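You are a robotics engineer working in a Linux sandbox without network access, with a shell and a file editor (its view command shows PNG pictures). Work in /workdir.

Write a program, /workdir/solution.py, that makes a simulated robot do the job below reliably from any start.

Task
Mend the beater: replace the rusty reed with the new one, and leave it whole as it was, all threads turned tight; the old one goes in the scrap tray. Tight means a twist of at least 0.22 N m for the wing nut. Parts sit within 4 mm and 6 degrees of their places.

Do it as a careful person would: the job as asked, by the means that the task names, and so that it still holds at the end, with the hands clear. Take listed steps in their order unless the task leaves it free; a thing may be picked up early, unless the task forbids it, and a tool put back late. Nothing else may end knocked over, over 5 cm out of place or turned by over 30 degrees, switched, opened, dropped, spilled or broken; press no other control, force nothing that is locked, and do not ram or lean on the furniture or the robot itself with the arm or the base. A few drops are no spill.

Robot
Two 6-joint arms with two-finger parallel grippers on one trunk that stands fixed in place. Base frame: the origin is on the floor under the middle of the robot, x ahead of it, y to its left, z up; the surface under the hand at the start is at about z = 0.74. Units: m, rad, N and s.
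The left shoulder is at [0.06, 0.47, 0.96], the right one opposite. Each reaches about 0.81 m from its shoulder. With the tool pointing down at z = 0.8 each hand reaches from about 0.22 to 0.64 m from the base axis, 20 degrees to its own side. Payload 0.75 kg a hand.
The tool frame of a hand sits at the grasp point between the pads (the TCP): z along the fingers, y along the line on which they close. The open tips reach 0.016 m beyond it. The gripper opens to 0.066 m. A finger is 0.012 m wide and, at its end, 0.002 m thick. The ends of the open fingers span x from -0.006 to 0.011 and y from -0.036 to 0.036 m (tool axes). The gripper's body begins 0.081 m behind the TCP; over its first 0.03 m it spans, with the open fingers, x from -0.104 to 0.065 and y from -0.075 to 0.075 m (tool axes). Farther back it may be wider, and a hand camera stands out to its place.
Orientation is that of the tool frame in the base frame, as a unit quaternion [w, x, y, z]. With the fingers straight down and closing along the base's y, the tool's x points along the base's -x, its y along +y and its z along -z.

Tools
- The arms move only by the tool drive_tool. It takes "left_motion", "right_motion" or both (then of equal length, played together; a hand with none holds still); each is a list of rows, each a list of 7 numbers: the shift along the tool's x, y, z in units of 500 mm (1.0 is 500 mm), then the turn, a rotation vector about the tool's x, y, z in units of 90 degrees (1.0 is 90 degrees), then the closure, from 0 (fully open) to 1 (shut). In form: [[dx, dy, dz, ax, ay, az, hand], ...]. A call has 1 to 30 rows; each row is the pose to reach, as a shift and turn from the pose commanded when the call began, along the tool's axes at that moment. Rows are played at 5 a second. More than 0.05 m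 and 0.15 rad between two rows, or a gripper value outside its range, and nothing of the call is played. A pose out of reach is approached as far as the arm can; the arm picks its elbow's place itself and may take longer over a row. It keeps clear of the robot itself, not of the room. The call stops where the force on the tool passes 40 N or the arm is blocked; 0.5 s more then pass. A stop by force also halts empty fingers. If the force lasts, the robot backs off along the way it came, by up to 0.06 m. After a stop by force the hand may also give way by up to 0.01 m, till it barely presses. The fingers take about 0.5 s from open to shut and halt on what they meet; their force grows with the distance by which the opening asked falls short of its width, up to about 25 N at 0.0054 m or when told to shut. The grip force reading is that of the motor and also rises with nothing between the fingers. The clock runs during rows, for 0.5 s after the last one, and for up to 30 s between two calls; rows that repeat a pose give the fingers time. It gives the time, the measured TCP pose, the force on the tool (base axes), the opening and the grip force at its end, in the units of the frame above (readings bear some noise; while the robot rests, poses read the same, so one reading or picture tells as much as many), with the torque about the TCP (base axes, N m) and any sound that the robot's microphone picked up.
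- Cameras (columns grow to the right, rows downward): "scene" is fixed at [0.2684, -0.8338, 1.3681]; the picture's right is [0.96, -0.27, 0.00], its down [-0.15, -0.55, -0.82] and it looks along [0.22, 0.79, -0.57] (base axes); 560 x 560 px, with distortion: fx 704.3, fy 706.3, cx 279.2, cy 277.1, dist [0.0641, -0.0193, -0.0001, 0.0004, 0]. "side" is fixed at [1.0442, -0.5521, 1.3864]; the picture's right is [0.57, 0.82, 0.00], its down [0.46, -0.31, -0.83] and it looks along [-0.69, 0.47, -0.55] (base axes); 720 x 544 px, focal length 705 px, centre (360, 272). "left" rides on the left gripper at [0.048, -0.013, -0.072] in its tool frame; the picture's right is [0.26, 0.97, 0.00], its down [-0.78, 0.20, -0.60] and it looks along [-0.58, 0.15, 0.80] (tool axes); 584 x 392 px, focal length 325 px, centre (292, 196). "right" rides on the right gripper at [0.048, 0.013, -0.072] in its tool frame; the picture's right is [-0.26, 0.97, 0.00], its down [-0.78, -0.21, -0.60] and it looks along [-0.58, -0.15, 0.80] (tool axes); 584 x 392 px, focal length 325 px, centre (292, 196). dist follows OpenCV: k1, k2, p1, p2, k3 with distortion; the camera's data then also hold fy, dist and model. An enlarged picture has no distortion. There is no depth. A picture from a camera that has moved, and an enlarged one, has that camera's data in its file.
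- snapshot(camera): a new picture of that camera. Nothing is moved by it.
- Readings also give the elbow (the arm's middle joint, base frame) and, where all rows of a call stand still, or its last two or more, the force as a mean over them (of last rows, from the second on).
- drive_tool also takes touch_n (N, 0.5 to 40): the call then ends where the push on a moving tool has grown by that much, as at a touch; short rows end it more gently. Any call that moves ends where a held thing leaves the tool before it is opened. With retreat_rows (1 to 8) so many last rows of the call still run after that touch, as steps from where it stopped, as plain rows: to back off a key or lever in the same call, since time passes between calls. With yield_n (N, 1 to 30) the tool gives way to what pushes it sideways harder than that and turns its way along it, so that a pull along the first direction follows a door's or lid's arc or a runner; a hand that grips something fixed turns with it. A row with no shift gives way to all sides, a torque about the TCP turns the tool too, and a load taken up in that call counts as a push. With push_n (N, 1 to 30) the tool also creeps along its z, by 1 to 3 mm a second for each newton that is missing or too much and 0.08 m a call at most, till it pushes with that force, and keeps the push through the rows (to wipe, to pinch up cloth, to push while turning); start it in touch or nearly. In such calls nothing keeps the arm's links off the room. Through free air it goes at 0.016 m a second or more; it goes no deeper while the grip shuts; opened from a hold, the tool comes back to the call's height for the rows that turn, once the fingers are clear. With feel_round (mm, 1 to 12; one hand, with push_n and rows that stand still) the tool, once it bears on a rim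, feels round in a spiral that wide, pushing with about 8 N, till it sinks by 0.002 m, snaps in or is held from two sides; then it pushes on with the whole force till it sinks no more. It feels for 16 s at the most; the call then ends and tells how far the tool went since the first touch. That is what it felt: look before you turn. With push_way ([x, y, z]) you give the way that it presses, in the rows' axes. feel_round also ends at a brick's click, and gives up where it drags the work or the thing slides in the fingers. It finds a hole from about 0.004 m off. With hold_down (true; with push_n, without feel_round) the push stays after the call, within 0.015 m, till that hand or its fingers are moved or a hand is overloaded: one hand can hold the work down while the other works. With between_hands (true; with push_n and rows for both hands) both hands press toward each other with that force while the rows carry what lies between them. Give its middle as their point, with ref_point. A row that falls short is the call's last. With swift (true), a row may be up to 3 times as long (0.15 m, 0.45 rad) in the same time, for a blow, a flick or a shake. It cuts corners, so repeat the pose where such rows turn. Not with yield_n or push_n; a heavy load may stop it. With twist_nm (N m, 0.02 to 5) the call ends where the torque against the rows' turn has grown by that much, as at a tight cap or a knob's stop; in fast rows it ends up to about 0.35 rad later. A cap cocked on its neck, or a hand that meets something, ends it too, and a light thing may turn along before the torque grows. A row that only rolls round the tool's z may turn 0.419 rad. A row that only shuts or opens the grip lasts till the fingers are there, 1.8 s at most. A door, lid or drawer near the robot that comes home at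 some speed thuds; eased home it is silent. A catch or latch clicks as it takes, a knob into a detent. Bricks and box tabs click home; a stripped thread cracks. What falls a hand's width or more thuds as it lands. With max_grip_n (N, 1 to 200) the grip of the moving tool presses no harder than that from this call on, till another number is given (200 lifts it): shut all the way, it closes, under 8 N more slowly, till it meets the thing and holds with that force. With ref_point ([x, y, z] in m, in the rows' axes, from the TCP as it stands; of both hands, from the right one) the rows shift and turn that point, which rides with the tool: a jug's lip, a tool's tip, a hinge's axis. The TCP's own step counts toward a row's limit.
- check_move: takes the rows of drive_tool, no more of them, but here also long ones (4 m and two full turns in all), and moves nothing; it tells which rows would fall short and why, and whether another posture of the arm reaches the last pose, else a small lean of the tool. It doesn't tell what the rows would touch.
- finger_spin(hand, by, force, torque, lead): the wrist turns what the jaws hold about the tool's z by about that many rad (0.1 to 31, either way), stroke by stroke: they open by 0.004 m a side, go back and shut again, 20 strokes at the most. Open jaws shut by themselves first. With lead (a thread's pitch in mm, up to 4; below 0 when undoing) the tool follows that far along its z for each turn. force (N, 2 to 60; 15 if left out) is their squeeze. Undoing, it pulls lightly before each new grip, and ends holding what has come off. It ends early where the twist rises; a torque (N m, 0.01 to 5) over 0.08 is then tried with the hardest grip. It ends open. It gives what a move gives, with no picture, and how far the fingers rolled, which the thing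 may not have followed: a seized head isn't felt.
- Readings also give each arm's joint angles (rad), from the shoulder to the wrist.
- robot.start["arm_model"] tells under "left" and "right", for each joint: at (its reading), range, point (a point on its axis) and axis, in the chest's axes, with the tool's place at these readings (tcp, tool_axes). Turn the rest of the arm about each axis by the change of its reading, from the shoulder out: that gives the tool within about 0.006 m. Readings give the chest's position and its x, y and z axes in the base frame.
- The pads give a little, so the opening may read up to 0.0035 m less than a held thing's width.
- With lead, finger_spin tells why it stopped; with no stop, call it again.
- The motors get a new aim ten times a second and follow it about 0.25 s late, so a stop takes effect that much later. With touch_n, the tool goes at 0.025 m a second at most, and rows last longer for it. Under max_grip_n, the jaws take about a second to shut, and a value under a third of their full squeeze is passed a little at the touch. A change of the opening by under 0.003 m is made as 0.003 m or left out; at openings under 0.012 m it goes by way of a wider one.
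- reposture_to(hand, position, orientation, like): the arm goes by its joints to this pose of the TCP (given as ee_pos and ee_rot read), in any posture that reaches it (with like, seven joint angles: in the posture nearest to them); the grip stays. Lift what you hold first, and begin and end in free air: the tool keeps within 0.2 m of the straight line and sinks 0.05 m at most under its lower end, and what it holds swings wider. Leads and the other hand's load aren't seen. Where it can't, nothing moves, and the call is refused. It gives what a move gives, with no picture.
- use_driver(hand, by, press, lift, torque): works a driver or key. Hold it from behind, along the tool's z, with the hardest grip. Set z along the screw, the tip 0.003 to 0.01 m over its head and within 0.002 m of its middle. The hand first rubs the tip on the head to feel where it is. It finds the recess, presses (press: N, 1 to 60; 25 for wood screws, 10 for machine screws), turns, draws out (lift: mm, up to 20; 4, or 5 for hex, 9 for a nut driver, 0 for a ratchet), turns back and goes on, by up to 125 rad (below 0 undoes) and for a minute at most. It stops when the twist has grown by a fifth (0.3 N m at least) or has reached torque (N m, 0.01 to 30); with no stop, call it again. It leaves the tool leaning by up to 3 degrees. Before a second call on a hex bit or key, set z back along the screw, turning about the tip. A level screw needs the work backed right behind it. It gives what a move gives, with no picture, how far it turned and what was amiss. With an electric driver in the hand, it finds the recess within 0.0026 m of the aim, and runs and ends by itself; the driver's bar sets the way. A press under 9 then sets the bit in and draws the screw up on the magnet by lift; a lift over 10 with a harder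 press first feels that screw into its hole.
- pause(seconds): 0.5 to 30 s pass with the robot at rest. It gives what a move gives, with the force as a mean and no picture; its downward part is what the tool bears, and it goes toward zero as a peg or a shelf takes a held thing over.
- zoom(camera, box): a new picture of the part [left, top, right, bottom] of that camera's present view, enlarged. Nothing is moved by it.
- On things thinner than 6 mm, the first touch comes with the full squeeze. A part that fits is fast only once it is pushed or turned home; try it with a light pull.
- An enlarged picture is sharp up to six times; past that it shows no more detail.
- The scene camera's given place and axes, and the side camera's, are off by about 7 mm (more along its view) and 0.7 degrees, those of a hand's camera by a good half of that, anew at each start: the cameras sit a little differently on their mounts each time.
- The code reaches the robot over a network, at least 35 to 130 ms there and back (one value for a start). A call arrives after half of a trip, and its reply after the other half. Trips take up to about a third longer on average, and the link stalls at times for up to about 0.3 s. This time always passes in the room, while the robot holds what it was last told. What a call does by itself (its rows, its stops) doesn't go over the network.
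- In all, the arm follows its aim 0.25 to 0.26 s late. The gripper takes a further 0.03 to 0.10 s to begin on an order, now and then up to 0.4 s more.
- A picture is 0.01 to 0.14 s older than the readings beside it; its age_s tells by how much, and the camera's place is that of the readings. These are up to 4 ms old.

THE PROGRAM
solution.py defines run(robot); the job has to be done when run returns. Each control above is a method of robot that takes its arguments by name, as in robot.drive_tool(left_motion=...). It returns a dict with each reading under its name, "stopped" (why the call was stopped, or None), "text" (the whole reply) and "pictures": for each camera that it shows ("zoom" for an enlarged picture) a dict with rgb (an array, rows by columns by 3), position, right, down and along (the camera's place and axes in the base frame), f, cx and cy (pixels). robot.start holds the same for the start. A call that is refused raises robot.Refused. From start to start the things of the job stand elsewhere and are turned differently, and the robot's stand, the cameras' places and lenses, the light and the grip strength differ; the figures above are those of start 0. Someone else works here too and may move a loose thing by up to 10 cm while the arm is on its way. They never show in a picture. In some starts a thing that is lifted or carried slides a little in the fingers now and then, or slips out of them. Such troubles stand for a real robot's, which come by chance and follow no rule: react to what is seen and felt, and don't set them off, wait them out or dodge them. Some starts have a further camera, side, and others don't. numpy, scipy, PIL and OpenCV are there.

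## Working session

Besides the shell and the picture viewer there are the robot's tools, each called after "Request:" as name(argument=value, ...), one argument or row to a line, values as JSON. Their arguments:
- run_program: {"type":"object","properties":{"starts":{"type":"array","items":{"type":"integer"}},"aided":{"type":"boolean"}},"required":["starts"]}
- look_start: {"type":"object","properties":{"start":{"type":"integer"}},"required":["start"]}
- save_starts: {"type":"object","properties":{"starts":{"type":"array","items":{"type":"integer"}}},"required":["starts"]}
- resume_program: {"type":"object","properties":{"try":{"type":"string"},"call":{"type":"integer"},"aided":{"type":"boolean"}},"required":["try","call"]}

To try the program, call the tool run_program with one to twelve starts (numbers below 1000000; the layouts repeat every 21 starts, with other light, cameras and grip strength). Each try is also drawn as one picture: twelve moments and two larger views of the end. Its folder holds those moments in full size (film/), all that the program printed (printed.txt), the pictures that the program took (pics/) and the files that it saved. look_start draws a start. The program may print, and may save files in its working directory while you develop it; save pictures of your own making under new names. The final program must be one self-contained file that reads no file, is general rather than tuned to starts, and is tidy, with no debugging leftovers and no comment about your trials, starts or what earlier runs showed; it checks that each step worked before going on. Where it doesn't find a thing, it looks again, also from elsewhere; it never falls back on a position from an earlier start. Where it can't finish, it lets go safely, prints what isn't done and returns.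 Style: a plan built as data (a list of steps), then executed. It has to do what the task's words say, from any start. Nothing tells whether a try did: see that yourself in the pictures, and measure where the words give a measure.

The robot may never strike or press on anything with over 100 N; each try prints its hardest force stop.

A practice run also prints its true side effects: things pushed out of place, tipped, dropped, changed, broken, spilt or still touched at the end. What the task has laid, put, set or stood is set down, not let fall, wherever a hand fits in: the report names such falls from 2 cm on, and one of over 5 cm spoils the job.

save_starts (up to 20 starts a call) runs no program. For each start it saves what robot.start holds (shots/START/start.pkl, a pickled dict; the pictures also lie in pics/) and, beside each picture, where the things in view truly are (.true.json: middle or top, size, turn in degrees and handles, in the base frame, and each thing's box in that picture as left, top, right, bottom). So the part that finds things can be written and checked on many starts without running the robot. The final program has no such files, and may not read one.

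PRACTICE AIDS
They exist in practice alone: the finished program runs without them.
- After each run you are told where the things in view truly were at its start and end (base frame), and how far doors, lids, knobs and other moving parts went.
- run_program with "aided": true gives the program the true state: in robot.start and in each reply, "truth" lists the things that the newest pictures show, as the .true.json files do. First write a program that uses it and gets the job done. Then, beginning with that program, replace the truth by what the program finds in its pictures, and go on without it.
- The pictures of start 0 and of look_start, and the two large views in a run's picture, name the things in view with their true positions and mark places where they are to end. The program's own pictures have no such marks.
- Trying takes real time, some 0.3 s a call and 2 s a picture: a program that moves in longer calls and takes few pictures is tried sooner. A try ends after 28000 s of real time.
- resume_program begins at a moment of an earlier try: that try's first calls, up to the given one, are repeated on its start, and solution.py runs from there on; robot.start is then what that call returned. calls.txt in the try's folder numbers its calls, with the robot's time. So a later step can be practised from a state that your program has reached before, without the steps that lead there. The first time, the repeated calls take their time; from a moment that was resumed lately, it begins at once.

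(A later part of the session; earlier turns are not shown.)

View /tmp/a.png

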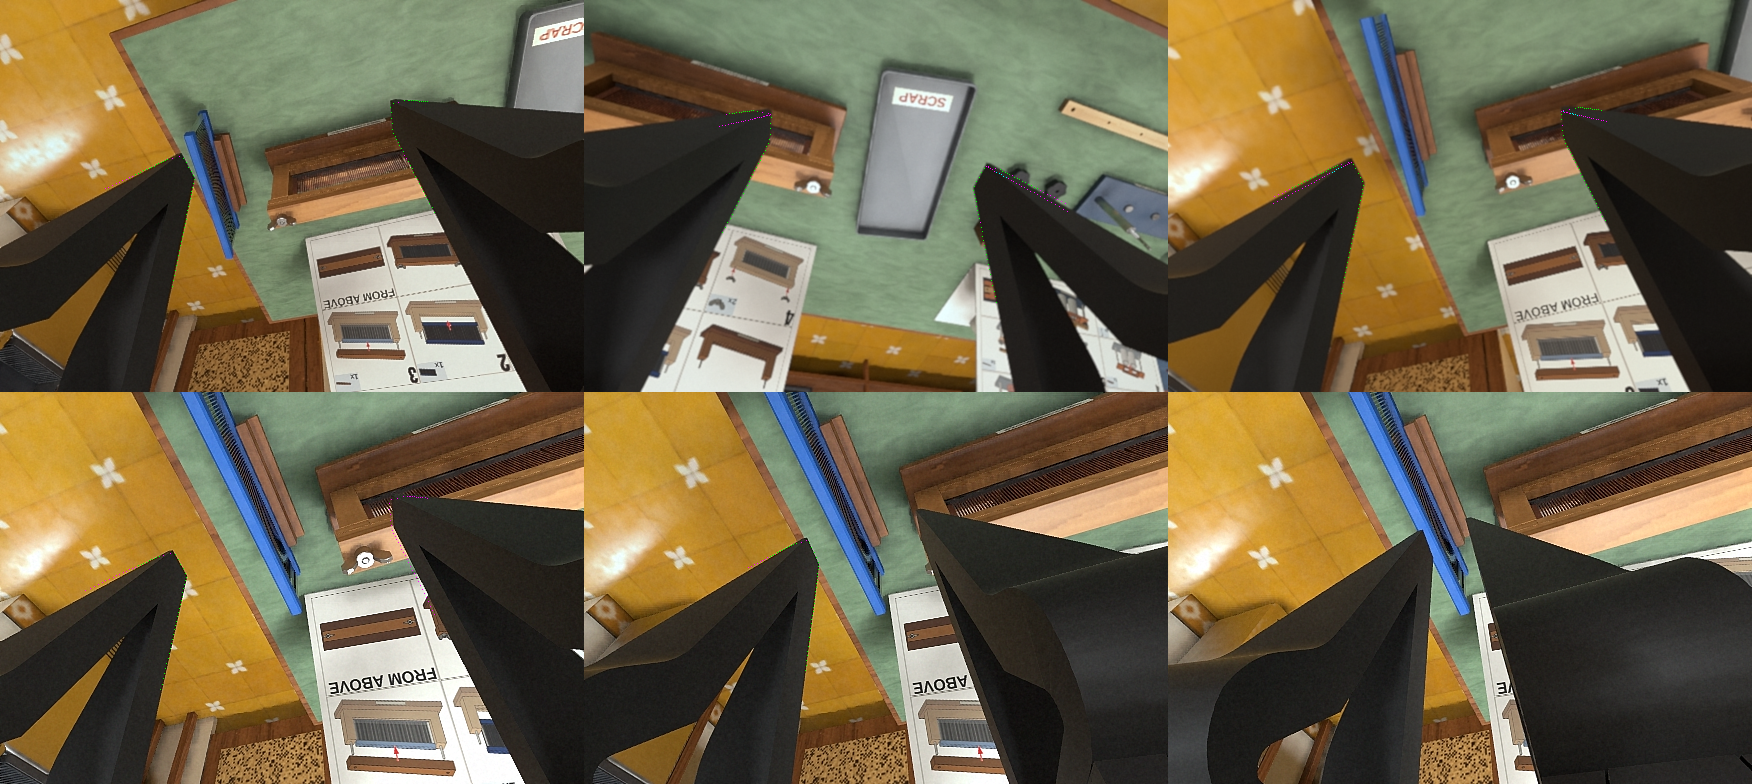

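```bash
cd /workdir; ls; ls src dev runs; wc -l src/* dev/*; cat src/a_geom.py src/b_shapes.py
```

```text
dev
mont.py
pics
runs
shots
solution.py
src
start0
summ.py
dev:
calib1.py
calib2.py
draw.py
e1.py
e2.py
env.py
pic.py
shapefit.py
xlib.py

runs:
003_start0
004_start18
005_start18
005_start6

src:
a_geom.py
b_shapes.py
c_vision.py
d_kin.py
   78 src/a_geom.py
   66 src/b_shapes.py
  239 src/c_vision.py
   40 src/d_kin.py
   27 dev/calib1.py
   32 dev/calib2.py
   18 dev/draw.py
   29 dev/e1.py
   48 dev/e2.py
    7 dev/env.py
   14 dev/pic.py
   45 dev/shapefit.py
   40 dev/xlib.py
  683 total
import itertools

import cv2
import numpy as np
from scipy.spatial import ConvexHull
from scipy.spatial.transform import Rotation

MM = 1e-3
DEG = np.pi / 180
X, Y, Z = np.eye(3)


class Trouble(Exception):
    """A step did not work."""


# ---------------------------------------------------------------- poses

def turn(vector):
    return Rotation.from_rotvec(vector).as_matrix()


def turn_of(matrix):
    return Rotation.from_matrix(matrix[:3, :3]).as_rotvec()


def pose(place=(0, 0, 0), axes=None):
    result = np.eye(4)
    result[:3, 3] = place
    if axes is not None:
        result[:3, :3] = axes
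    return result


def flat(x, y, z, yaw):
    return pose((x, y, z), turn(Z * yaw))


def inv(p):
    return pose(-p[:3, :3].T @ p[:3, 3], p[:3, :3].T)


def at(p, points):
    return np.asarray(points, float) @ p[:3, :3].T + p[:3, 3]


def nudged(p, step):
    """The pose shifted by step[:3] and turned about its own origin by step[3:] (base axes)."""
    return pose(p[:3, 3] + step[:3], turn(step[3:]) @ p[:3, :3])


def gap(a, b):
    """The step that takes pose a to pose b."""
    return np.r_[b[:3, 3] - a[:3, 3], turn_of(b[:3, :3] @ a[:3, :3].T)]


def raised(p, height):
    return pose(Z * height) @ p


def yaw_of(p):
    return np.arctan2(p[1, 0], p[0, 0])


def tilt_of(p):
    return np.arccos(np.clip(p[2, 2], -1, 1))


def wrapped(angle, period=2 * np.pi):
    return (angle + period / 2) % period - period / 2


def norm(v):
    return float(np.linalg.norm(v))


def unit(v):
    return v / np.maximum(np.linalg.norm(v, axis=-1, keepdims=True), 1e-12)


# ---------------------------------------------------------------- shapes

class Part:
    """A convex piece: its bounding planes and its edges, each with the normals of its two faces."""

    def __init__(self, corners, colour, rounding=0.0, drawn=True):
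        self.corners = np.asarray(corners, float) * MM
        self.colour, self.rounding = colour, rounding * MM
        hull = ConvexHull(self.corners)
        self.planes = np.unique(hull.equations.round(6), axis=0)
        edges = []
        for i, others in enumerate(hull.neighbors):
            for j in others:
                n1, n2 = hull.equations[i, :3], hull.equations[j, :3]
                if drawn and i < j and n1 @ n2 < 0.999:
                    a, b = set(hull.simplices[i]) & set(hull.simplices[j])
                    edges.append([self.corners[a], self.corners[b], n1, n2])
        self.edges = np.reshape(edges, (-1, 4, 3))


def box(xs, ys, zs, colour, **options):
    """A box from its spans in mm; a single number stands for plus and minus that much."""
    spans = [(-s, s) if np.isscalar(s) else s for s in (xs, ys, zs)]
    return Part(list(itertools.product(*spans)), colour, **options)


def rod(radius, y, zs, colour, **options):
    angles = np.linspace(0, 2 * np.pi, 20, endpoint=False)
    return Part([(radius * np.cos(a), y + radius * np.sin(a), z) for a in angles for z in zs], colour, **options)


def bar(zs, colour):
    """One of a reed's two long bars, with its chamfers."""
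    low, high = zs
    outline = [(6, low + 2), (6, high - 2), (4, high), (4, low)]
    return Part([(s * x, y, z) for x, z in outline for s in (-1, 1) for y in (-114, 114)], colour)


def reed_shape(colour):
    return [bar((0, 12), colour), bar((78, 90), colour), box(2, 112, (12, 78), "any", drawn=False)]


def wing(side):
    outline = [(6, 3), (11.7, 3), (20, 11.5), (20, 18.1), (17.3, 20.9), (12.1, 20.9), (6, 11.7)]
    return Part([(x, side * y, z) for y, z in outline for x in (-1.9, 1.9)], "metal", rounding=0.4)


# Each shape has its origin under its middle, y along its length and z up.
FRAME = [box(45, 150.2, (0, 16.3), "wood", rounding=1.8),
         box(17, 116, (16, 42.5), "wood", rounding=0.6),
         box(17, (116, 142), (16, 111), "wood", rounding=0.8),
         box(17, (-142, -116), (16, 111), "wood", rounding=0.8),
         rod(3, 129, (111, 147), "metal"), rod(3, -129, (111, 147), "metal")]
CAP = [box(17, 146, (0, 24), "wood", rounding=0.5)]
NUT = [rod(7.3, 0, (0, 11), "metal"), wing(1), wing(-1)]


def fingers(width):
    """The two fingers in the tool's frame, at this opening (m)."""
    half = width / MM / 2
    blade = [(x, y, 16) for x in (-1, 7) for y in (0, 2)] + [(x, y, -38) for x in (-11, 31) for y in (0, 15)]
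    knuckle = list(itertools.product((-14, 36), (-1, 20), (-38, -70)))
    return [Part([(x, s * (half + y), z) for x, y, z in corners], "dark", drawn=corners is blade)
            for s in (-1, 1) for corners in (blade, knuckle)]
```

```bash
cd /workdir; cat src/c_vision.py src/d_kin.py
```

```text
# ---------------------------------------------------------------- seeing

class Body:
    """A thing or a camera: its pose, and how far (m, rad) that may be off along and about the base axes."""

    def __init__(self, shape=(), where=None, doubt=(0,) * 6):
        self.shape, self.pose = list(shape), where
        self.doubt = np.array(doubt, float)


def shifted(shape, where):
    """The shape's parts as they lie in the frame of a body that carries them at this pose."""
    parts = []
    for part in shape:
        parts.append(Part(at(where, part.corners) / MM, part.colour, part.rounding / MM, len(part.edges) > 0))
    return parts


def likeness(colour, rgb):
    """From 0 to 1: how well pixel values go with a colour's name."""
    r, g, b = np.moveaxis(np.log(np.asarray(rgb, np.float32) + 6), -1, 0)
    measure = {"wood": lambda: (r - g) / 0.12,
               "blue": lambda: (b - r - 0.2) / 0.3,
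               "mat": lambda: np.minimum(g - r + 0.0, g - b + 0.04) / 0.1,
               "dark": lambda: (4.5 - np.maximum(np.maximum(r, g), b)) / 0.3,
               }.get(colour, lambda: np.ones_like(r))()
    return np.clip(measure, 0, 1)


class View:
    """A picture, the camera that took it, and the parts (in the camera's frame) that stand in its way."""

    def __init__(self, picture, camera, screens=()):
        self.camera, self.screens = camera, list(screens)
        self.focal = np.array([picture["f"], picture.get("fy", picture["f"])], float)
        self.centre = np.array([picture["cx"], picture["cy"]], float)
        rgb = np.ascontiguousarray(picture["rgb"])
        if np.any(picture.get("dist", 0)):
            lens = np.array([[self.focal[0], 0, self.centre[0]], [0, self.focal[1], self.centre[1]], [0, 0, 1]])
            rgb = cv2.undistort(rgb, lens, np.asarray(picture["dist"], float))
        self.centre -= 0.5
        self.rgb = rgb.astype(np.float32)
        self.size = np.array(rgb.shape[1::-1])

    def pixels(self, points):
        local = at(inv(self.camera.pose), points)
        return local[..., :2] / np.maximum(local[..., 2:], 1e-3) * self.focal + self.centre

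    def ray(self, pixels):
        flat_way = (np.asarray(pixels, float) - self.centre) / self.focal
        return np.concatenate([flat_way, np.ones_like(flat_way[..., :1])], -1) @ self.camera.pose[:3, :3].T

    def on_level(self, pixels, z):
        way, eye = self.ray(pixels), self.camera.pose[:3, 3]
        return eye + way * ((z - eye[2]) / way[..., 2:])

    def inside(self, pixels, margin=3):
        return np.all((pixels > margin) & (pixels < self.size - 1 - margin), axis=-1)

    def read(self, pixels, image=None):
        grid = pixels.reshape(len(pixels), -1, 2).astype(np.float32)
        image = self.rgb if image is None else image
        values = cv2.remap(image, grid, None, cv2.INTER_LINEAR, borderMode=cv2.BORDER_REPLICATE)
        return values.reshape(pixels.shape[:-1] + image.shape[2:])


def blocked(eye, points, shape, where, swell=0.0):
    """Which of the sight lines from the eye to the points pass through the shape."""
    eye, points = at(inv(where), eye), at(inv(where), points)
    hit = np.zeros(len(points), bool)
    for part in shape:
        start = part.planes[:, :3] @ eye + part.planes[:, 3] - swell
        rate = (points - eye) @ part.planes[:, :3].T
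        rate[np.abs(rate) < 1e-9] = 1e-9
        share = -start / rate
        enter = np.where(rate < 0, share, 0).max(axis=1).clip(0)
        leave = np.where(rate > 0, share, 1).min(axis=1).clip(None, 1)
        hit |= enter < leave
    return hit


class Marks:
    """Points on the edges of a body that a view should show."""

    def __init__(self, view, body, bodies, spacing=5):
        self.view, self.body = view, body
        eye = view.camera.pose[:3, 3]
        own_eye = at(inv(body.pose), eye)
        found = []
        for index, part in enumerate(body.shape):
            a, b, n1, n2 = np.moveaxis(part.edges, 1, 0)
            front1, front2 = (np.sum(unit(own_eye - a) * n, axis=1) for n in (n1, n2))
            outline = (front1 > 0) != (front2 > 0)
            crease = (np.minimum(front1, front2) > 0.12) & (np.sum(n1 * n2, axis=1) < 0.5)
            for i in np.flatnonzero(outline | crease):
                along, out = unit(b[i] - a[i]), unit(n1[i] + n2[i])
                reach = norm(own_eye - a[i] - along * np.clip((own_eye - a[i]) @ along, 0, norm(b[i] - a[i])))
                count = int(np.clip(norm(b[i] - a[i]) * view.focal[0] / max(reach, 0.08) / spacing, 1, 150))
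                points = a[i] + np.outer((np.arange(count) + 0.5) / count, b[i] - a[i])
                side = unit(np.cross(along, own_eye - a[i]))
                side *= 1 if side @ out > 0 else -1
                points = points + part.rounding * ((side if outline[i] else out) - n1[i] - n2[i])
                found.append(np.c_[points, np.tile(np.r_[along, side, out, outline[i], index], (count, 1))])
        rows = np.concatenate(found) if found else np.zeros((0, 14))
        points = at(body.pose, rows[:, :3])
        rows = rows[view.inside(view.pixels(points), 4) & (at(inv(view.camera.pose), points)[:, 2] > 0.02)]
        points = at(body.pose, rows[:, :3])
        probes = at(body.pose, rows[:, :3] + rows[:, 9:12] * 1.0 * MM)
        hidden = blocked(eye, points, view.screens, view.camera.pose, 1.5 * MM)
        for other in bodies:
            hidden |= blocked(eye, probes, other.shape, other.pose, -0.1 * MM)
        rows = rows[~hidden]
        self.points, self.along, self.side = rows[:, :3], rows[:, 3:6], rows[:, 6:9]
        self.outline = rows[:, 12] > 0
        self.colours = np.array([body.shape[int(i)].colour for i in rows[:, 13]])
        self.part, self.count = rows[:, 13].astype(int), len(rows)

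    def lay(self):
        """Their pixels, with unit steps along the edge and outward across it."""
        here, ahead, out = (self.view.pixels(at(self.body.pose, self.points + step * 1e-4))
                            for step in (0, self.along, self.side))
        tangent = unit(ahead - here)
        normal = tangent[:, ::-1] * (1, -1)
        return here, tangent, normal * np.sign(np.sum(normal * (out - here), axis=1))[:, None]

    def match(self, reach):
        """Look for each point's edge in the picture, up to so many pixels across it."""
        here, tangent, self.normal = self.lay()
        steps = np.arange(-reach - 4, reach + 4.1, 0.5)
        grid = (here[:, None, None] + self.normal[:, None, None] * steps[:, None, None]
                + tangent[:, None, None] * np.array([-2, -0.7, 0.7, 2])[:, None])
        profile = self.view.read(grid).mean(axis=2)
        smooth = cv2.GaussianBlur(profile, (5, 1), 1.0)
        slope = np.linalg.norm(smooth[:, 9:-7] - smooth[:, 7:-9], axis=2)
        inner, outer = profile[:, 3:-13], profile[:, 13:-3]
        strength = np.linalg.norm(np.log(inner + 12) - np.log(outer + 12), axis=2)
        worth = np.minimum(slope / 8, 1) * (0.3 + np.tanh(strength / 0.4)) * (1 + slope / 200)
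        for colour in set(self.colours):
            mine = self.colours == colour
            worth[mine] *= 0.05 + 0.95 * likeness(colour, inner[mine])
            if colour in ("wood", "blue"):
                worth[mine & self.outline] *= 1 - 0.5 * likeness(colour, outer[mine & self.outline])
        peak = (slope[:, 1:-1] >= slope[:, :-2]) & (slope[:, 1:-1] > slope[:, 2:])
        worth = worth[:, 1:-1] * peak
        best = np.argmax(worth * np.exp(-0.5 * (steps[9:-9] / (0.8 * reach)) ** 2), axis=1)
        row = np.arange(self.count)
        low, top, high = (slope[row, best + k] for k in range(3))
        offset = steps[9:-9][best] + 0.25 * np.clip((low - high) / np.minimum(low - 2 * top + high, -1e-6), -1, 1)
        self.target = here + self.normal * offset[:, None]
        self.weight = np.clip(worth[row, best] - 0.1, 0, 1) * np.where(self.outline, 1, 0.5)

    def misfit(self):
        """Pixels by which the points miss their edges, and how that changes with a shift of each point."""
        camera = self.view.camera.pose
        points = at(self.body.pose, self.points)
        local = at(inv(camera), points)
        miss = np.sum((self.view.pixels(points) - self.target) * self.normal, axis=1)
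        across = self.normal * self.view.focal / local[:, 2:]
        rate = np.c_[across, -np.sum(across * local[:, :2], axis=1) / local[:, 2]] @ camera[:3, :3].T
        return points, miss, rate


def fit(views, bodies, reaches=(10, 6, 4, 3, 2.5), others=(), priors=None):
    """Move bodies and cameras, within their doubt, till the bodies' edges lie on the pictures' edges.

    Gives the marks of the last round."""
    free = [b for b in dict.fromkeys([*bodies, *(v.camera for v in views)]) if b.doubt.any()]
    first = {b: (priors or {}).get(b, b.pose).copy() for b in free}
    stiffness = np.concatenate([1 / np.maximum(b.doubt, 1e-7) ** 2 for b in free]) if free else None
    marks = []
    for reach in reaches:
        marks = [Marks(view, body, [*bodies, *others]) for view in views for body in bodies]
        marks = [m for m in marks if m.count]
        for m in marks:
            m.match(reach)
        for _ in range(4 if free else 0):
            hessian = np.diag(stiffness)
            pull = stiffness * np.concatenate([gap(b.pose, first[b]) for b in free])
            for m in marks:
                points, miss, rate = m.misfit()
                jacobian = np.zeros((m.count, 6 * len(free)))
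                for mover, sign in ((m.body, 1), (m.view.camera, -1)):
                    if mover in first:
                        k = 6 * free.index(mover)
                        jacobian[:, k:k + 6] = sign * np.c_[rate, np.cross(points - mover.pose[:3, 3], rate)]
                weight = 0.5 * m.weight / (1 + (miss / (0.3 * reach)) ** 2) ** 2
                hessian += jacobian.T @ (jacobian * weight[:, None])
                pull -= jacobian.T @ (miss * weight)
            for body, step in zip(free, np.linalg.solve(hessian, pull).reshape(-1, 6)):
                body.pose = nudged(body.pose, step)
    if free:
        for body, spread in zip(free, np.sqrt(np.diag(np.linalg.inv(hessian))).reshape(-1, 6)):
            body.spread = spread
        fit.cov = np.linalg.inv(hessian)
    return marks


def support(marks, body=None, view=None):
    """How many outline points found their edge, and what share of all that is."""
    good = total = 0
    for m in marks:
        if body in (None, m.body) and view in (None, m.view):
            good += np.sum((np.abs(m.misfit()[1]) < 1.2) & (m.weight > 0.15) & m.outline)
            total += np.sum(m.outline)
    return int(good), good / max(total, 1)


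def sweep(view, body, bodies, steps, pivot, blur, keep=1):
    """Try the body at many places, each a step (shift, turn about the pivot); gives the best poses."""
    marks = Marks(view, body, bodies, spacing=2 * blur + 3)
    chosen = marks.outline & np.isin(marks.colours, ("wood", "blue", "dark"))
    if chosen.sum() < 8:
        return [body.pose]
    normal = marks.lay()[2][chosen]
    colours, points = marks.colours[chosen], at(body.pose, marks.points[chosen])
    axes = turn(steps[:, 3:])
    pixels = view.pixels(np.einsum("sij,pj->spi", axes, points - pivot) + pivot + steps[:, None, :3])
    score = np.zeros(len(steps))
    for colour in set(colours):
        image = cv2.GaussianBlur(likeness(colour, view.rgb), (0, 0), blur * 0.6)
        mine = colours == colour
        for part in np.array_split(np.arange(len(steps)), 1 + len(steps) // 20000):
            here, step = pixels[part][:, mine], normal[mine] * blur
            inner, outer = view.read(here - step, image), view.read(here + step, image)
            score[part] += np.sum(inner * (1.3 - outer) * view.inside(here, 0), axis=1)
    best = []
    for _ in range(keep):
        i = np.argmax(score)
        best.append(pose(pivot + steps[i, :3], axes[i]) @ pose(-pivot) @ body.pose)
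        score[np.abs(pixels - pixels[i]).mean(axis=(1, 2)) < 1.5 * blur] = -1
    return best


def lattice(*spans):
    """All sums of steps, from pairs of (a step of six numbers, how many of them to either side)."""
    counts = np.array(list(itertools.product(*(range(-n, n + 1) for _, n in spans))))
    return counts @ np.array([step for step, _ in spans])


# ---------------------------------------------------------------- the arms' geometry

UPPER_ARM, FOREARM, HAND_LENGTH = np.array([0.0595, 0, 0.3]), 0.3, 0.2
JOINT_AXES = (Z, Y, Y, Z, Y, Z)
JOINT_RANGE = np.array([(-3.05, 3.05), (-1.81, 1.22), (0.2, 3.1), (-3.05, 3.05), (-1.83, 2.19), (-3.05, 3.05)])


def links(shoulder, q):
    """The frames after each of the six joints, and the tool's."""
    frames, here = [], pose(shoulder)
    for angle, axis, reach in zip(q, JOINT_AXES, (0 * Z, 0 * Z, UPPER_ARM, FOREARM * Z, 0 * Z, 0 * Z)):
        here = here @ pose(reach, turn(axis * angle))
        frames.append(here)
    return frames + [here @ pose(HAND_LENGTH * Z)]


def forward(shoulder, q):
    return links(shoulder, q)[-1]


def backward(shoulder, tool):
    """Joint angles for a tool pose, elbow up; None where it is out of reach."""
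    wrist = tool[:3, 3] - HAND_LENGTH * tool[:3, 2] - shoulder
    out, upper = np.hypot(*wrist[:2]), norm(UPPER_ARM)
    cosine = (wrist @ wrist - upper ** 2 - FOREARM ** 2) / (2 * upper * FOREARM)
    if abs(cosine) > 1:
        return None
    bend, kink = np.arccos(cosine), np.arctan2(UPPER_ARM[0], UPPER_ARM[2])
    lean = np.arctan2(out, wrist[2]) - np.arctan2(FOREARM * np.sin(bend), upper + FOREARM * cosine)
    q = [np.arctan2(wrist[1], wrist[0]), lean - kink, bend + kink]
    rest = (turn(Z * q[0]) @ turn(Y * (q[1] + q[2]))).T @ tool[:3, :3]
    return np.r_[q, np.arctan2(rest[1, 2], rest[0, 2]), np.arccos(np.clip(rest[2, 2], -1, 1)),
                 np.arctan2(rest[2, 1], -rest[2, 0])]


def read_pose(reply, side):
    w, x, y, z = reply[side + "_ee_rot"]
    return pose(reply[side + "_ee_pos"], Rotation.from_quat([x, y, z, w]).as_matrix())
```

```bash
cd /workdir; cat dev/env.py dev/xlib.py dev/e2.py dev/calib2.py dev/draw.py dev/pic.py
```

```text
import glob,sys
sys.path.insert(0,'/workdir/dev')
from pic import load
import pickle,json,time
for f in sorted(glob.glob('/workdir/src/*.py')): exec(compile(open(f).read(),f,'exec'))
exec(open('/workdir/dev/draw.py').read())
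np.set_printoptions(precision=2,suppress=True,linewidth=200)
import numpy as np, pickle, time
from scipy.spatial.transform import Rotation as Ro
np.set_printoptions(precision=4,suppress=True,linewidth=200)
def Rq(q): return Ro.from_quat([q[1],q[2],q[3],q[0]]).as_matrix()
def Rv(v): return Ro.from_rotvec(v).as_matrix()
def logR(R): return Ro.from_matrix(R).as_rotvec()
DOWN=np.diag([-1.,1,-1])
def down(yaw=0,pitch=0):
    # yaw: way the camera looks (deg), pitch: fingers swung that way
    return Rv([0,0,np.radians(yaw)])@Rv([0,-np.radians(pitch),0])@DOWN
class X:
    def __init__(s,robot):
        s.robot=robot; s.r=robot.start; s.log=[]
        s.cmd={h:s.pose(h) for h in('left','right')}
        s.g={h:0. for h in('left','right')}
    def pose(s,h): return np.array(s.r[h+'_ee_pos']),Rq(s.r[h+'_ee_rot'])
    def call(s,name,**k):
        r=getattr(s.robot,name)(**k)
        if 'left_ee_pos' in r: s.r=r
        s.log.append((name,k,{a:b for a,b in r.items() if a!='pictures'},{c:{a:b for a,b in p.items() if a!='rgb'} for c,p in r.get('pictures',{}).items()},dict(s.cmd)))
        return r
    def save(s): pickle.dump(s.log,open('log.pkl','wb'))
    def move(s,h,p=None,R=None,g=None,v=0.03,w=0.12,hold=0,**k):
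        p0,R0=s.cmd[h]
        p=p0 if p is None else np.array(p,float); R=R0 if R is None else R
        if g is not None: s.g[h]=g
        d=R0.T@(p-p0); a=logR(R0.T@R)
        n=max(1,int(np.ceil(max(np.linalg.norm(d)/v,np.linalg.norm(a)/w))))
        if n+hold>30:
            s.move(h,(p+p0)/2,R0@Rv(a/2),g,v,w,0,**k); return s.move(h,p,R,g,v,w,hold,**k)
        rows=[[*(d*i/n/0.5),*(a*i/n/(np.pi/2)),s.g[h]] for i in list(range(1,n+1))+[n]*hold]
        s.cmd[h]=(p,R)
        r=s.call('drive_tool',**{h+'_motion':[[float(x) for x in q] for q in rows]},**k)
        if r['stopped']: print('STOP',r['stopped'])
        return r
    def show(s,h,tag=''):
        p,R=s.pose(h); pc,Rc=s.cmd[h]
        print(tag,h,'t',s.r['clock'],'p',p,'err mm',(p-pc)*1e3,'deg',np.degrees(logR(R@Rc.T)).round(2),'F',s.r[h+'_force'],'T',s.r[h+'_torque'],'w',s.r[h+'_width'],s.r[h+'_gripper_force'],'q',s.r[h+'_joint angles'])
    def thing(s,name):
        return [t for t in s.r['truth'] if t['name']==name]
def sync(x,h,p,R):
    q=Ro.from_matrix(R).as_quat()
    r=x.call('reposture_to',hand=h,position=[float(a) for a in p],orientation=[float(a) for a in(q[3],q[0],q[1],q[2])])
    x.cmd[h]=(np.array(p,float),R); x.log[-1]=x.log[-1][:4]+(dict(x.cmd),)
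    return r
def jrows(x,h,qs):
    S=SH[h]; p0,R0=x.cmd[h]; rows=[]
    for q in qs:
        T=forward(S,q); rows.append([float(a) for a in(*(R0.T@(T[:3,3]-p0)/0.5),*(logR(R0.T@T[:3,:3])/(np.pi/2)),x.g[h])])
    x.cmd[h]=(T[:3,3],T[:3,:3])
    return x.call('drive_tool',**{h+'_motion':rows})
SH={'left':np.array([.06,.47,.96]),'right':np.array([.06,-.47,.96])}
def run(robot):
    x=X_(robot); B=np.array([t for t in robot.start['truth'] if t['name']=='loom beater'][0]['centre']); rng=np.random.default_rng(1)
    try:
        r=sync(x,'left',[0.28,0.33,1.05],down(0)); print(r['text'])
        sync(x,'right',[0.28,-0.33,1.05],down(0))
        for h,sg in(('right',-1),('left',1)):
            n=0
            while n<24:
                yaw=rng.uniform(-50,200)*-sg; pit=rng.choice([0,0,0,rng.uniform(-35,35)])
                R=down(yaw,pit); tgt=B+[0,rng.uniform(0,0.13)*sg,0.03]
                way=R@np.array([-0.25,0,1.]); dist=rng.uniform(0.16,0.28)
                cam=tgt-way/np.linalg.norm(way)*dist; p=cam-R@[0.048,0,-0.072]
                q=backward(SH[h],pose(p,R))
                if q is None or p[2]<0.945 or q[2]<0.6 or abs(q[5])>2.9 or p[0]>B[0]+0.06 or p[0]<0.27 or cam[0]>B[0]+0.08: continue
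                if p[1]*sg<B[1]*sg-0.02: continue
                n+=1
                q0=backward(SH[h],pose(*x.cmd[h]))
                k=int(np.ceil(max(np.abs(q-q0).max()/0.08,np.linalg.norm(p-x.cmd[h][0])/0.025)))
                qs=[q0+(q-q0)*i/k for i in range(1,k+1)]
                for i in range(0,k,15): jrows(x,h,qs[i:i+15])
                x.move(h,hold=1)
                x.call('snapshot',camera=h)
                if n%6==0:
                    for s in(1,-1):
                        jrows(x,h,[q+s*np.array([.03,-.04,.04,.05,.05,.05])]*2+[q]*2); x.call('snapshot',camera=h)
                if n%8==0:
                    for j in range(6):
                        d=np.zeros(6); d[j]=0.01 if j in(1,2) else 0.005
                        for m in(1,2,3,4,3,2,1,0,-1,-2,-1,0): jrows(x,h,[q-d*m*(1 if j<3 else -1)])
            x.move(h,x.cmd[h][0]+[0,0,0.05]); sync(x,h,[0.28,0.33*sg,1.05],down(0))
        # fingers seen from the other hand
        sync(x,'left',[0.30,0.07,1.08],down(-90,50))
        for yaw in(0,90,180):
          for g in(0,0.8):
            x.move('right',[0.30,-0.07,1.07],down(yaw),g=g,hold=3); x.call('snapshot',camera='left')
    finally: x.save()
exec(open('/workdir/dev/env.py').read())
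from scipy.optimize import least_squares
SH={'left':np.array([.06,.47,.96]),'right':np.array([.06,-.47,.96])}
WHOLE=FRAME+shifted(CAP,pose((0,0,.111)))+shifted(NUT,pose((0,.129,.135)))+shifted(NUT,pose((0,-.129,.135)))+[box(2,114,(30,120),'any',drawn=False),box(6,114,(30,44),'any',drawn=False)]
def grav(S,q):
    F=links(S,q); ms=[(1,F[1]@[.02,0,.2,1],.8),(2,F[2]@[0,0,.15,1],.7),(5,F[5]@[.01,0,.09,1],.6)]
    return np.array([sum(np.cross(c[:3]-F[j][:3,3],-Z*m*9.8)@(F[j][:3,:3]@JOINT_AXES[j]) for k,c,m in ms if k>=j) for j in range(6)])
def pred(o,x):
    S=SH[o['h']]; q=o['q']+x[:6]+np.r_[0,x[12:14],x[14],x[15],0]*o['g']+x[16:22]*o['lag']
    return nudged(pose(S),x[22:28])@pose(-S)@forward(S,q)@o['M']@pose(x[6:9],turn(x[9:12]))
for run,y in(('005_start18',-.005),('005_start6',.045)):
  O=pickle.load(open(f'/tmp/cal_{run}.pkl','rb'))
  L=pickle.load(open(f'/workdir/runs/{run}/log.pkl','rb')); cm=[c for n,k,r,p,c in L if n=='snapshot']
  for o,c in zip(O,cm): o['qc']=backward(SH[o['h']],pose(*c[o['h']]))
  for h in('right','left'):
    os_=[o for o in O if o['h']==h]
    M=np.mean([inv(o['T'])@o['C0'] for o in os_],0); M=pose(M[:3,3],Rotation.from_matrix(M[:3,:3]).as_matrix())
    print(run,h,M[:3,3]*1e3)
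    for o in os_:
        o['M']=M; o['q']=backward(SH[h],o['C0']@inv(M)); o['g']=grav(SH[h],o['q']); o['lag']=o['q']-o['qc']-[0,.02,.01,0,0,0]; o['cov']=np.diag(o['sp']**2*4)
    for stage,use in enumerate((12,12,12,16,22,28)):
        sig=np.r_[[.02]*5,.1,[.004]*3,[.007]*3,[.01]*4,[1]*6,[.003]*3,[.01]*3]; sig[use:]=1e-8
        Ws=[np.linalg.cholesky(np.linalg.inv(o['cov']+np.diag([.0002]*3+[.001]*3)**2)).T for o in os_]
        f=lambda x:np.r_[np.concatenate([W@gap(pred(o,x*sig),o['C']) for o,W in zip(os_,Ws)]),x]
        s=least_squares(f,np.zeros(28),loss='soft_l1',f_scale=2); x=s.x*sig
        if stage<2:
            for o in os_:
                cam=Body((),pred(o,x),[.006]*3+[.02]*3); v=View(load(o['f']),cam,shifted(fingers(.066),inv(M)))
                m=fit([v],[Body(WHOLE,flat(.41,y,.74,0))],(6,4,3,2.5)); o['C']=cam.pose; o['cov']=fit.cov
        else:
            E=np.array([gap(pred(o,x)@inv(M),o['C']@inv(M)) for o in os_])
            print(use,'chi',round(np.mean(s.fun[:-28]**2),2),'med',np.median(np.abs(E),0)*1e3,'\n   x',(x[:use]*1e3).round(1))
def draw(view,marks,scale=1):
    im=cv2.resize(view.rgb.clip(0,255).astype(np.uint8),None,fx=scale,fy=scale,interpolation=cv2.INTER_CUBIC)
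    for m in marks:
        if m.view is not view: continue
        here=m.lay()[0]; miss=m.misfit()[1]
        for p,e,w,o in zip(here,miss,m.weight,m.outline):
            c=(0,255,0) if (abs(e)<1.2 and w>0.1) else (255,0,255)
            if not o and c==(0,255,0): c=(0,255,255)
            q=((p+0.5)*scale-0.5).round().astype(int)
            cv2.rectangle(im,tuple(q),tuple(q+(1 if scale>1 else 0)),c,-1)
    return im
def campose(p): return pose(p['position'],Rotation.from_matrix(np.c_[p['right'],p['down'],p['along']]).as_matrix())
def sheet(ims,cols,f,maxw=1800):
    w=max(i.shape[1] for i in ims);h=max(i.shape[0] for i in ims)
    M=np.zeros((h*((len(ims)+cols-1)//cols),w*cols,3),np.uint8)
    for k,i in enumerate(ims): M[k//cols*h:k//cols*h+i.shape[0],k%cols*w:k%cols*w+i.shape[1]]=i
    if M.shape[1]>maxw: M=cv2.resize(M,(maxw,int(M.shape[0]*maxw/M.shape[1])),interpolation=cv2.INTER_AREA)
    cv2.imwrite(f,M[:,:,::-1])
import json,numpy as np,cv2,glob,pickle
np.set_printoptions(precision=4,suppress=True,linewidth=200)
def load(f):
    f=f.replace('.png','')
    d=json.load(open(f+'.json')); d['rgb']=cv2.imread(f+'.png')[:,:,::-1].copy()
    for k in('position','right','down','along'): d[k]=np.array(d[k])
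    return d
def ray(d,u,v):
    return d['right']*(u-d['cx'])/d['f']+d['down']*(v-d['cy'])/d.get('fy',d['f'])+d['along']
def onz(d,u,v,z):
    r=ray(d,u,v); return d['position']+r*(z-d['position'][2])/r[2]
def proj(d,P):
    q=np.atleast_2d(P)-d['position']; z=q@d['along']
    return np.c_[q@d['right']/z*d['f']+d['cx'],q@d['down']/z*d.get('fy',d['f'])+d['cy']]
```

View /workdir/start0/pics/000_scene.png

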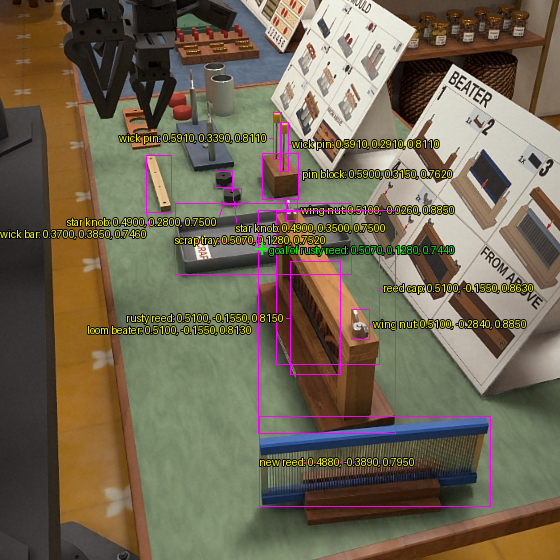

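View /workdir/start0/pics/000_side.png

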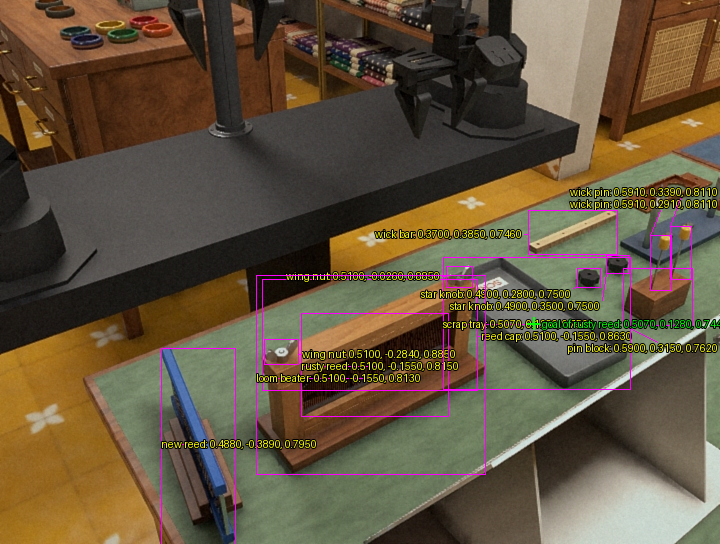

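```bash
cd /workdir; ls runs/003_start0/pics runs/004_start18/pics pics | head -80; cat shots/18/pics/*scene.true.json 2>/dev/null | head -80; ls shots/18 shots/18/pics
```

```text
pics:

runs/003_start0/pics:
000_left.json
000_left.png
000_right.json
000_right.png
000_scene.json
000_scene.png
000_side.json
000_side.png
001_zoom.json
001_zoom.png
002_zoom.json
002_zoom.png
003_zoom.json
003_zoom.png
004_zoom.json
004_zoom.png
005_zoom.json
005_zoom.png
006_zoom.json
006_zoom.png
007_zoom.json
007_zoom.png
008_zoom.json
008_zoom.png
009_zoom.json
009_zoom.png
010_zoom.json
010_zoom.png

runs/004_start18/pics:
000_left.json
000_left.png
000_right.json
000_right.png
000_scene.json
000_scene.png
000_side.json
000_side.png
003_right.json
003_right.png
005_right.json
005_right.png
008_right.json
008_right.png
010_right.json
010_right.png
011_zoom.json
011_zoom.png
015_right.json
015_right.png
017_right.json
017_right.png
020_right.json
020_right.png
022_right.json
022_right.png
024_right.json
024_right.png
027_right.json
027_right.png
029_right.json
029_right.png
031_right.json
031_right.png
034_right.json
034_right.png
036_right.json
036_right.png
093_side.json
093_side.png
104_side.json
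104_side.png
{"time_s": 0.0, "things": [{"name": "new reed", "centre": [0.367, -0.22, 0.795], "size": [0.228, 0.012, 0.09], "yaw": 2.0, "tilt": 0, "foot_top_z": [0.75, 0.84], "box": [390, 327, 507, 479]}, {"name": "reed cap", "centre": [0.41, -0.005, 0.863], "size": [0.292, 0.034, 0.024], "yaw": -90.0, "tilt": 0, "foot_top_z": [0.851, 0.875], "box": [272, 207, 444, 331]}, {"name": "wing nut", "centre": [0.41, 0.124, 0.885], "size": [0.04, 0.015, 0.021], "yaw": -90.0, "tilt": 0, "foot_top_z": [0.875, 0.896], "box": [278, 201, 298, 220]}, {"name": "wing nut", "centre": [0.41, -0.134, 0.885], "size": [0.04, 0.015, 0.021], "yaw": -90.0, "tilt": 0, "foot_top_z": [0.875, 0.896], "box": [414, 288, 442, 309]}, {"name": "rusty reed", "centre": [0.41, -0.005, 0.815], "size": [0.228, 0.012, 0.09], "yaw": -90.0, "tilt": 0, "foot_top_z": [0.77, 0.86], "box": [291, 243, 408, 345]}, {"name": "scrap", "top": [0.428, 0.286, 0.744], "size": [0.119, 0.264], "yaw": -89.0}, {"name": "reed block", "centre": [0.367, -0.22, 0.754], "size": [0.056, 0.14, 0.028], "yaw": -88.0, "tilt": 0, "foot_top_z": [0.74, 0.768], "box": [396, 383, 491, 470]}, {"name": "loom beater", "centre": [0.41, -0.005, 0.813], "size": [0.3, 0.09, 0.147], "yaw": -90.0, "tilt": 0, "foot_top_z": [0.74, 0.887], "box": [259, 210, 444, 394]}, {"name": "scrap tray", "centre": [0.428, 0.286, 0.752], "size": [0.125, 0.27, 0.025], "yaw": -89.0, "tilt": 0, "foot_top_z": [0.74, 0.765], "box": [149, 174, 305, 283]}, {"name": "wick pin", "centre": [0.491, 0.441, 0.811], "size": [0.014, 0.014, 0.13], "yaw": -90.0, "tilt": 1, "foot_top_z": [0.746, 0.876], "box": [193, 116, 201, 160]}, {"name": "beater leaflet", "centre": [0.644, -0.021, 0.873], "size": [0.42, 0.193, 0.265], "yaw": -96.0, "tilt": 0, "foot_top_z": [0.74, 1.005], "box": [321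, 53, 565, 356]}, {"name": "star knob", "centre": [0.39, 0.43, 0.75], "size": [0.034, 0.034, 0.02], "yaw": -90.0, "tilt": 0, "foot_top_z": [0.74, 0.76], "box": [155, 190, 173, 206]}, {"name": "wick pin", "centre": [0.491, 0.489, 0.811], "size": [0.014, 0.014, 0.13], "yaw": -90.0, "tilt": 1, "foot_top_z": [0.746, 0.876], "box": [177, 106, 186, 150]}]}shots/18:
pics
start.pkl

shots/18/pics:
000_left.json
000_left.png
000_left.true.json
000_right.json
000_right.png
000_right.true.json
000_scene.json
000_scene.png
000_scene.true.json
000_side.json
000_side.png
000_side.true.json
```

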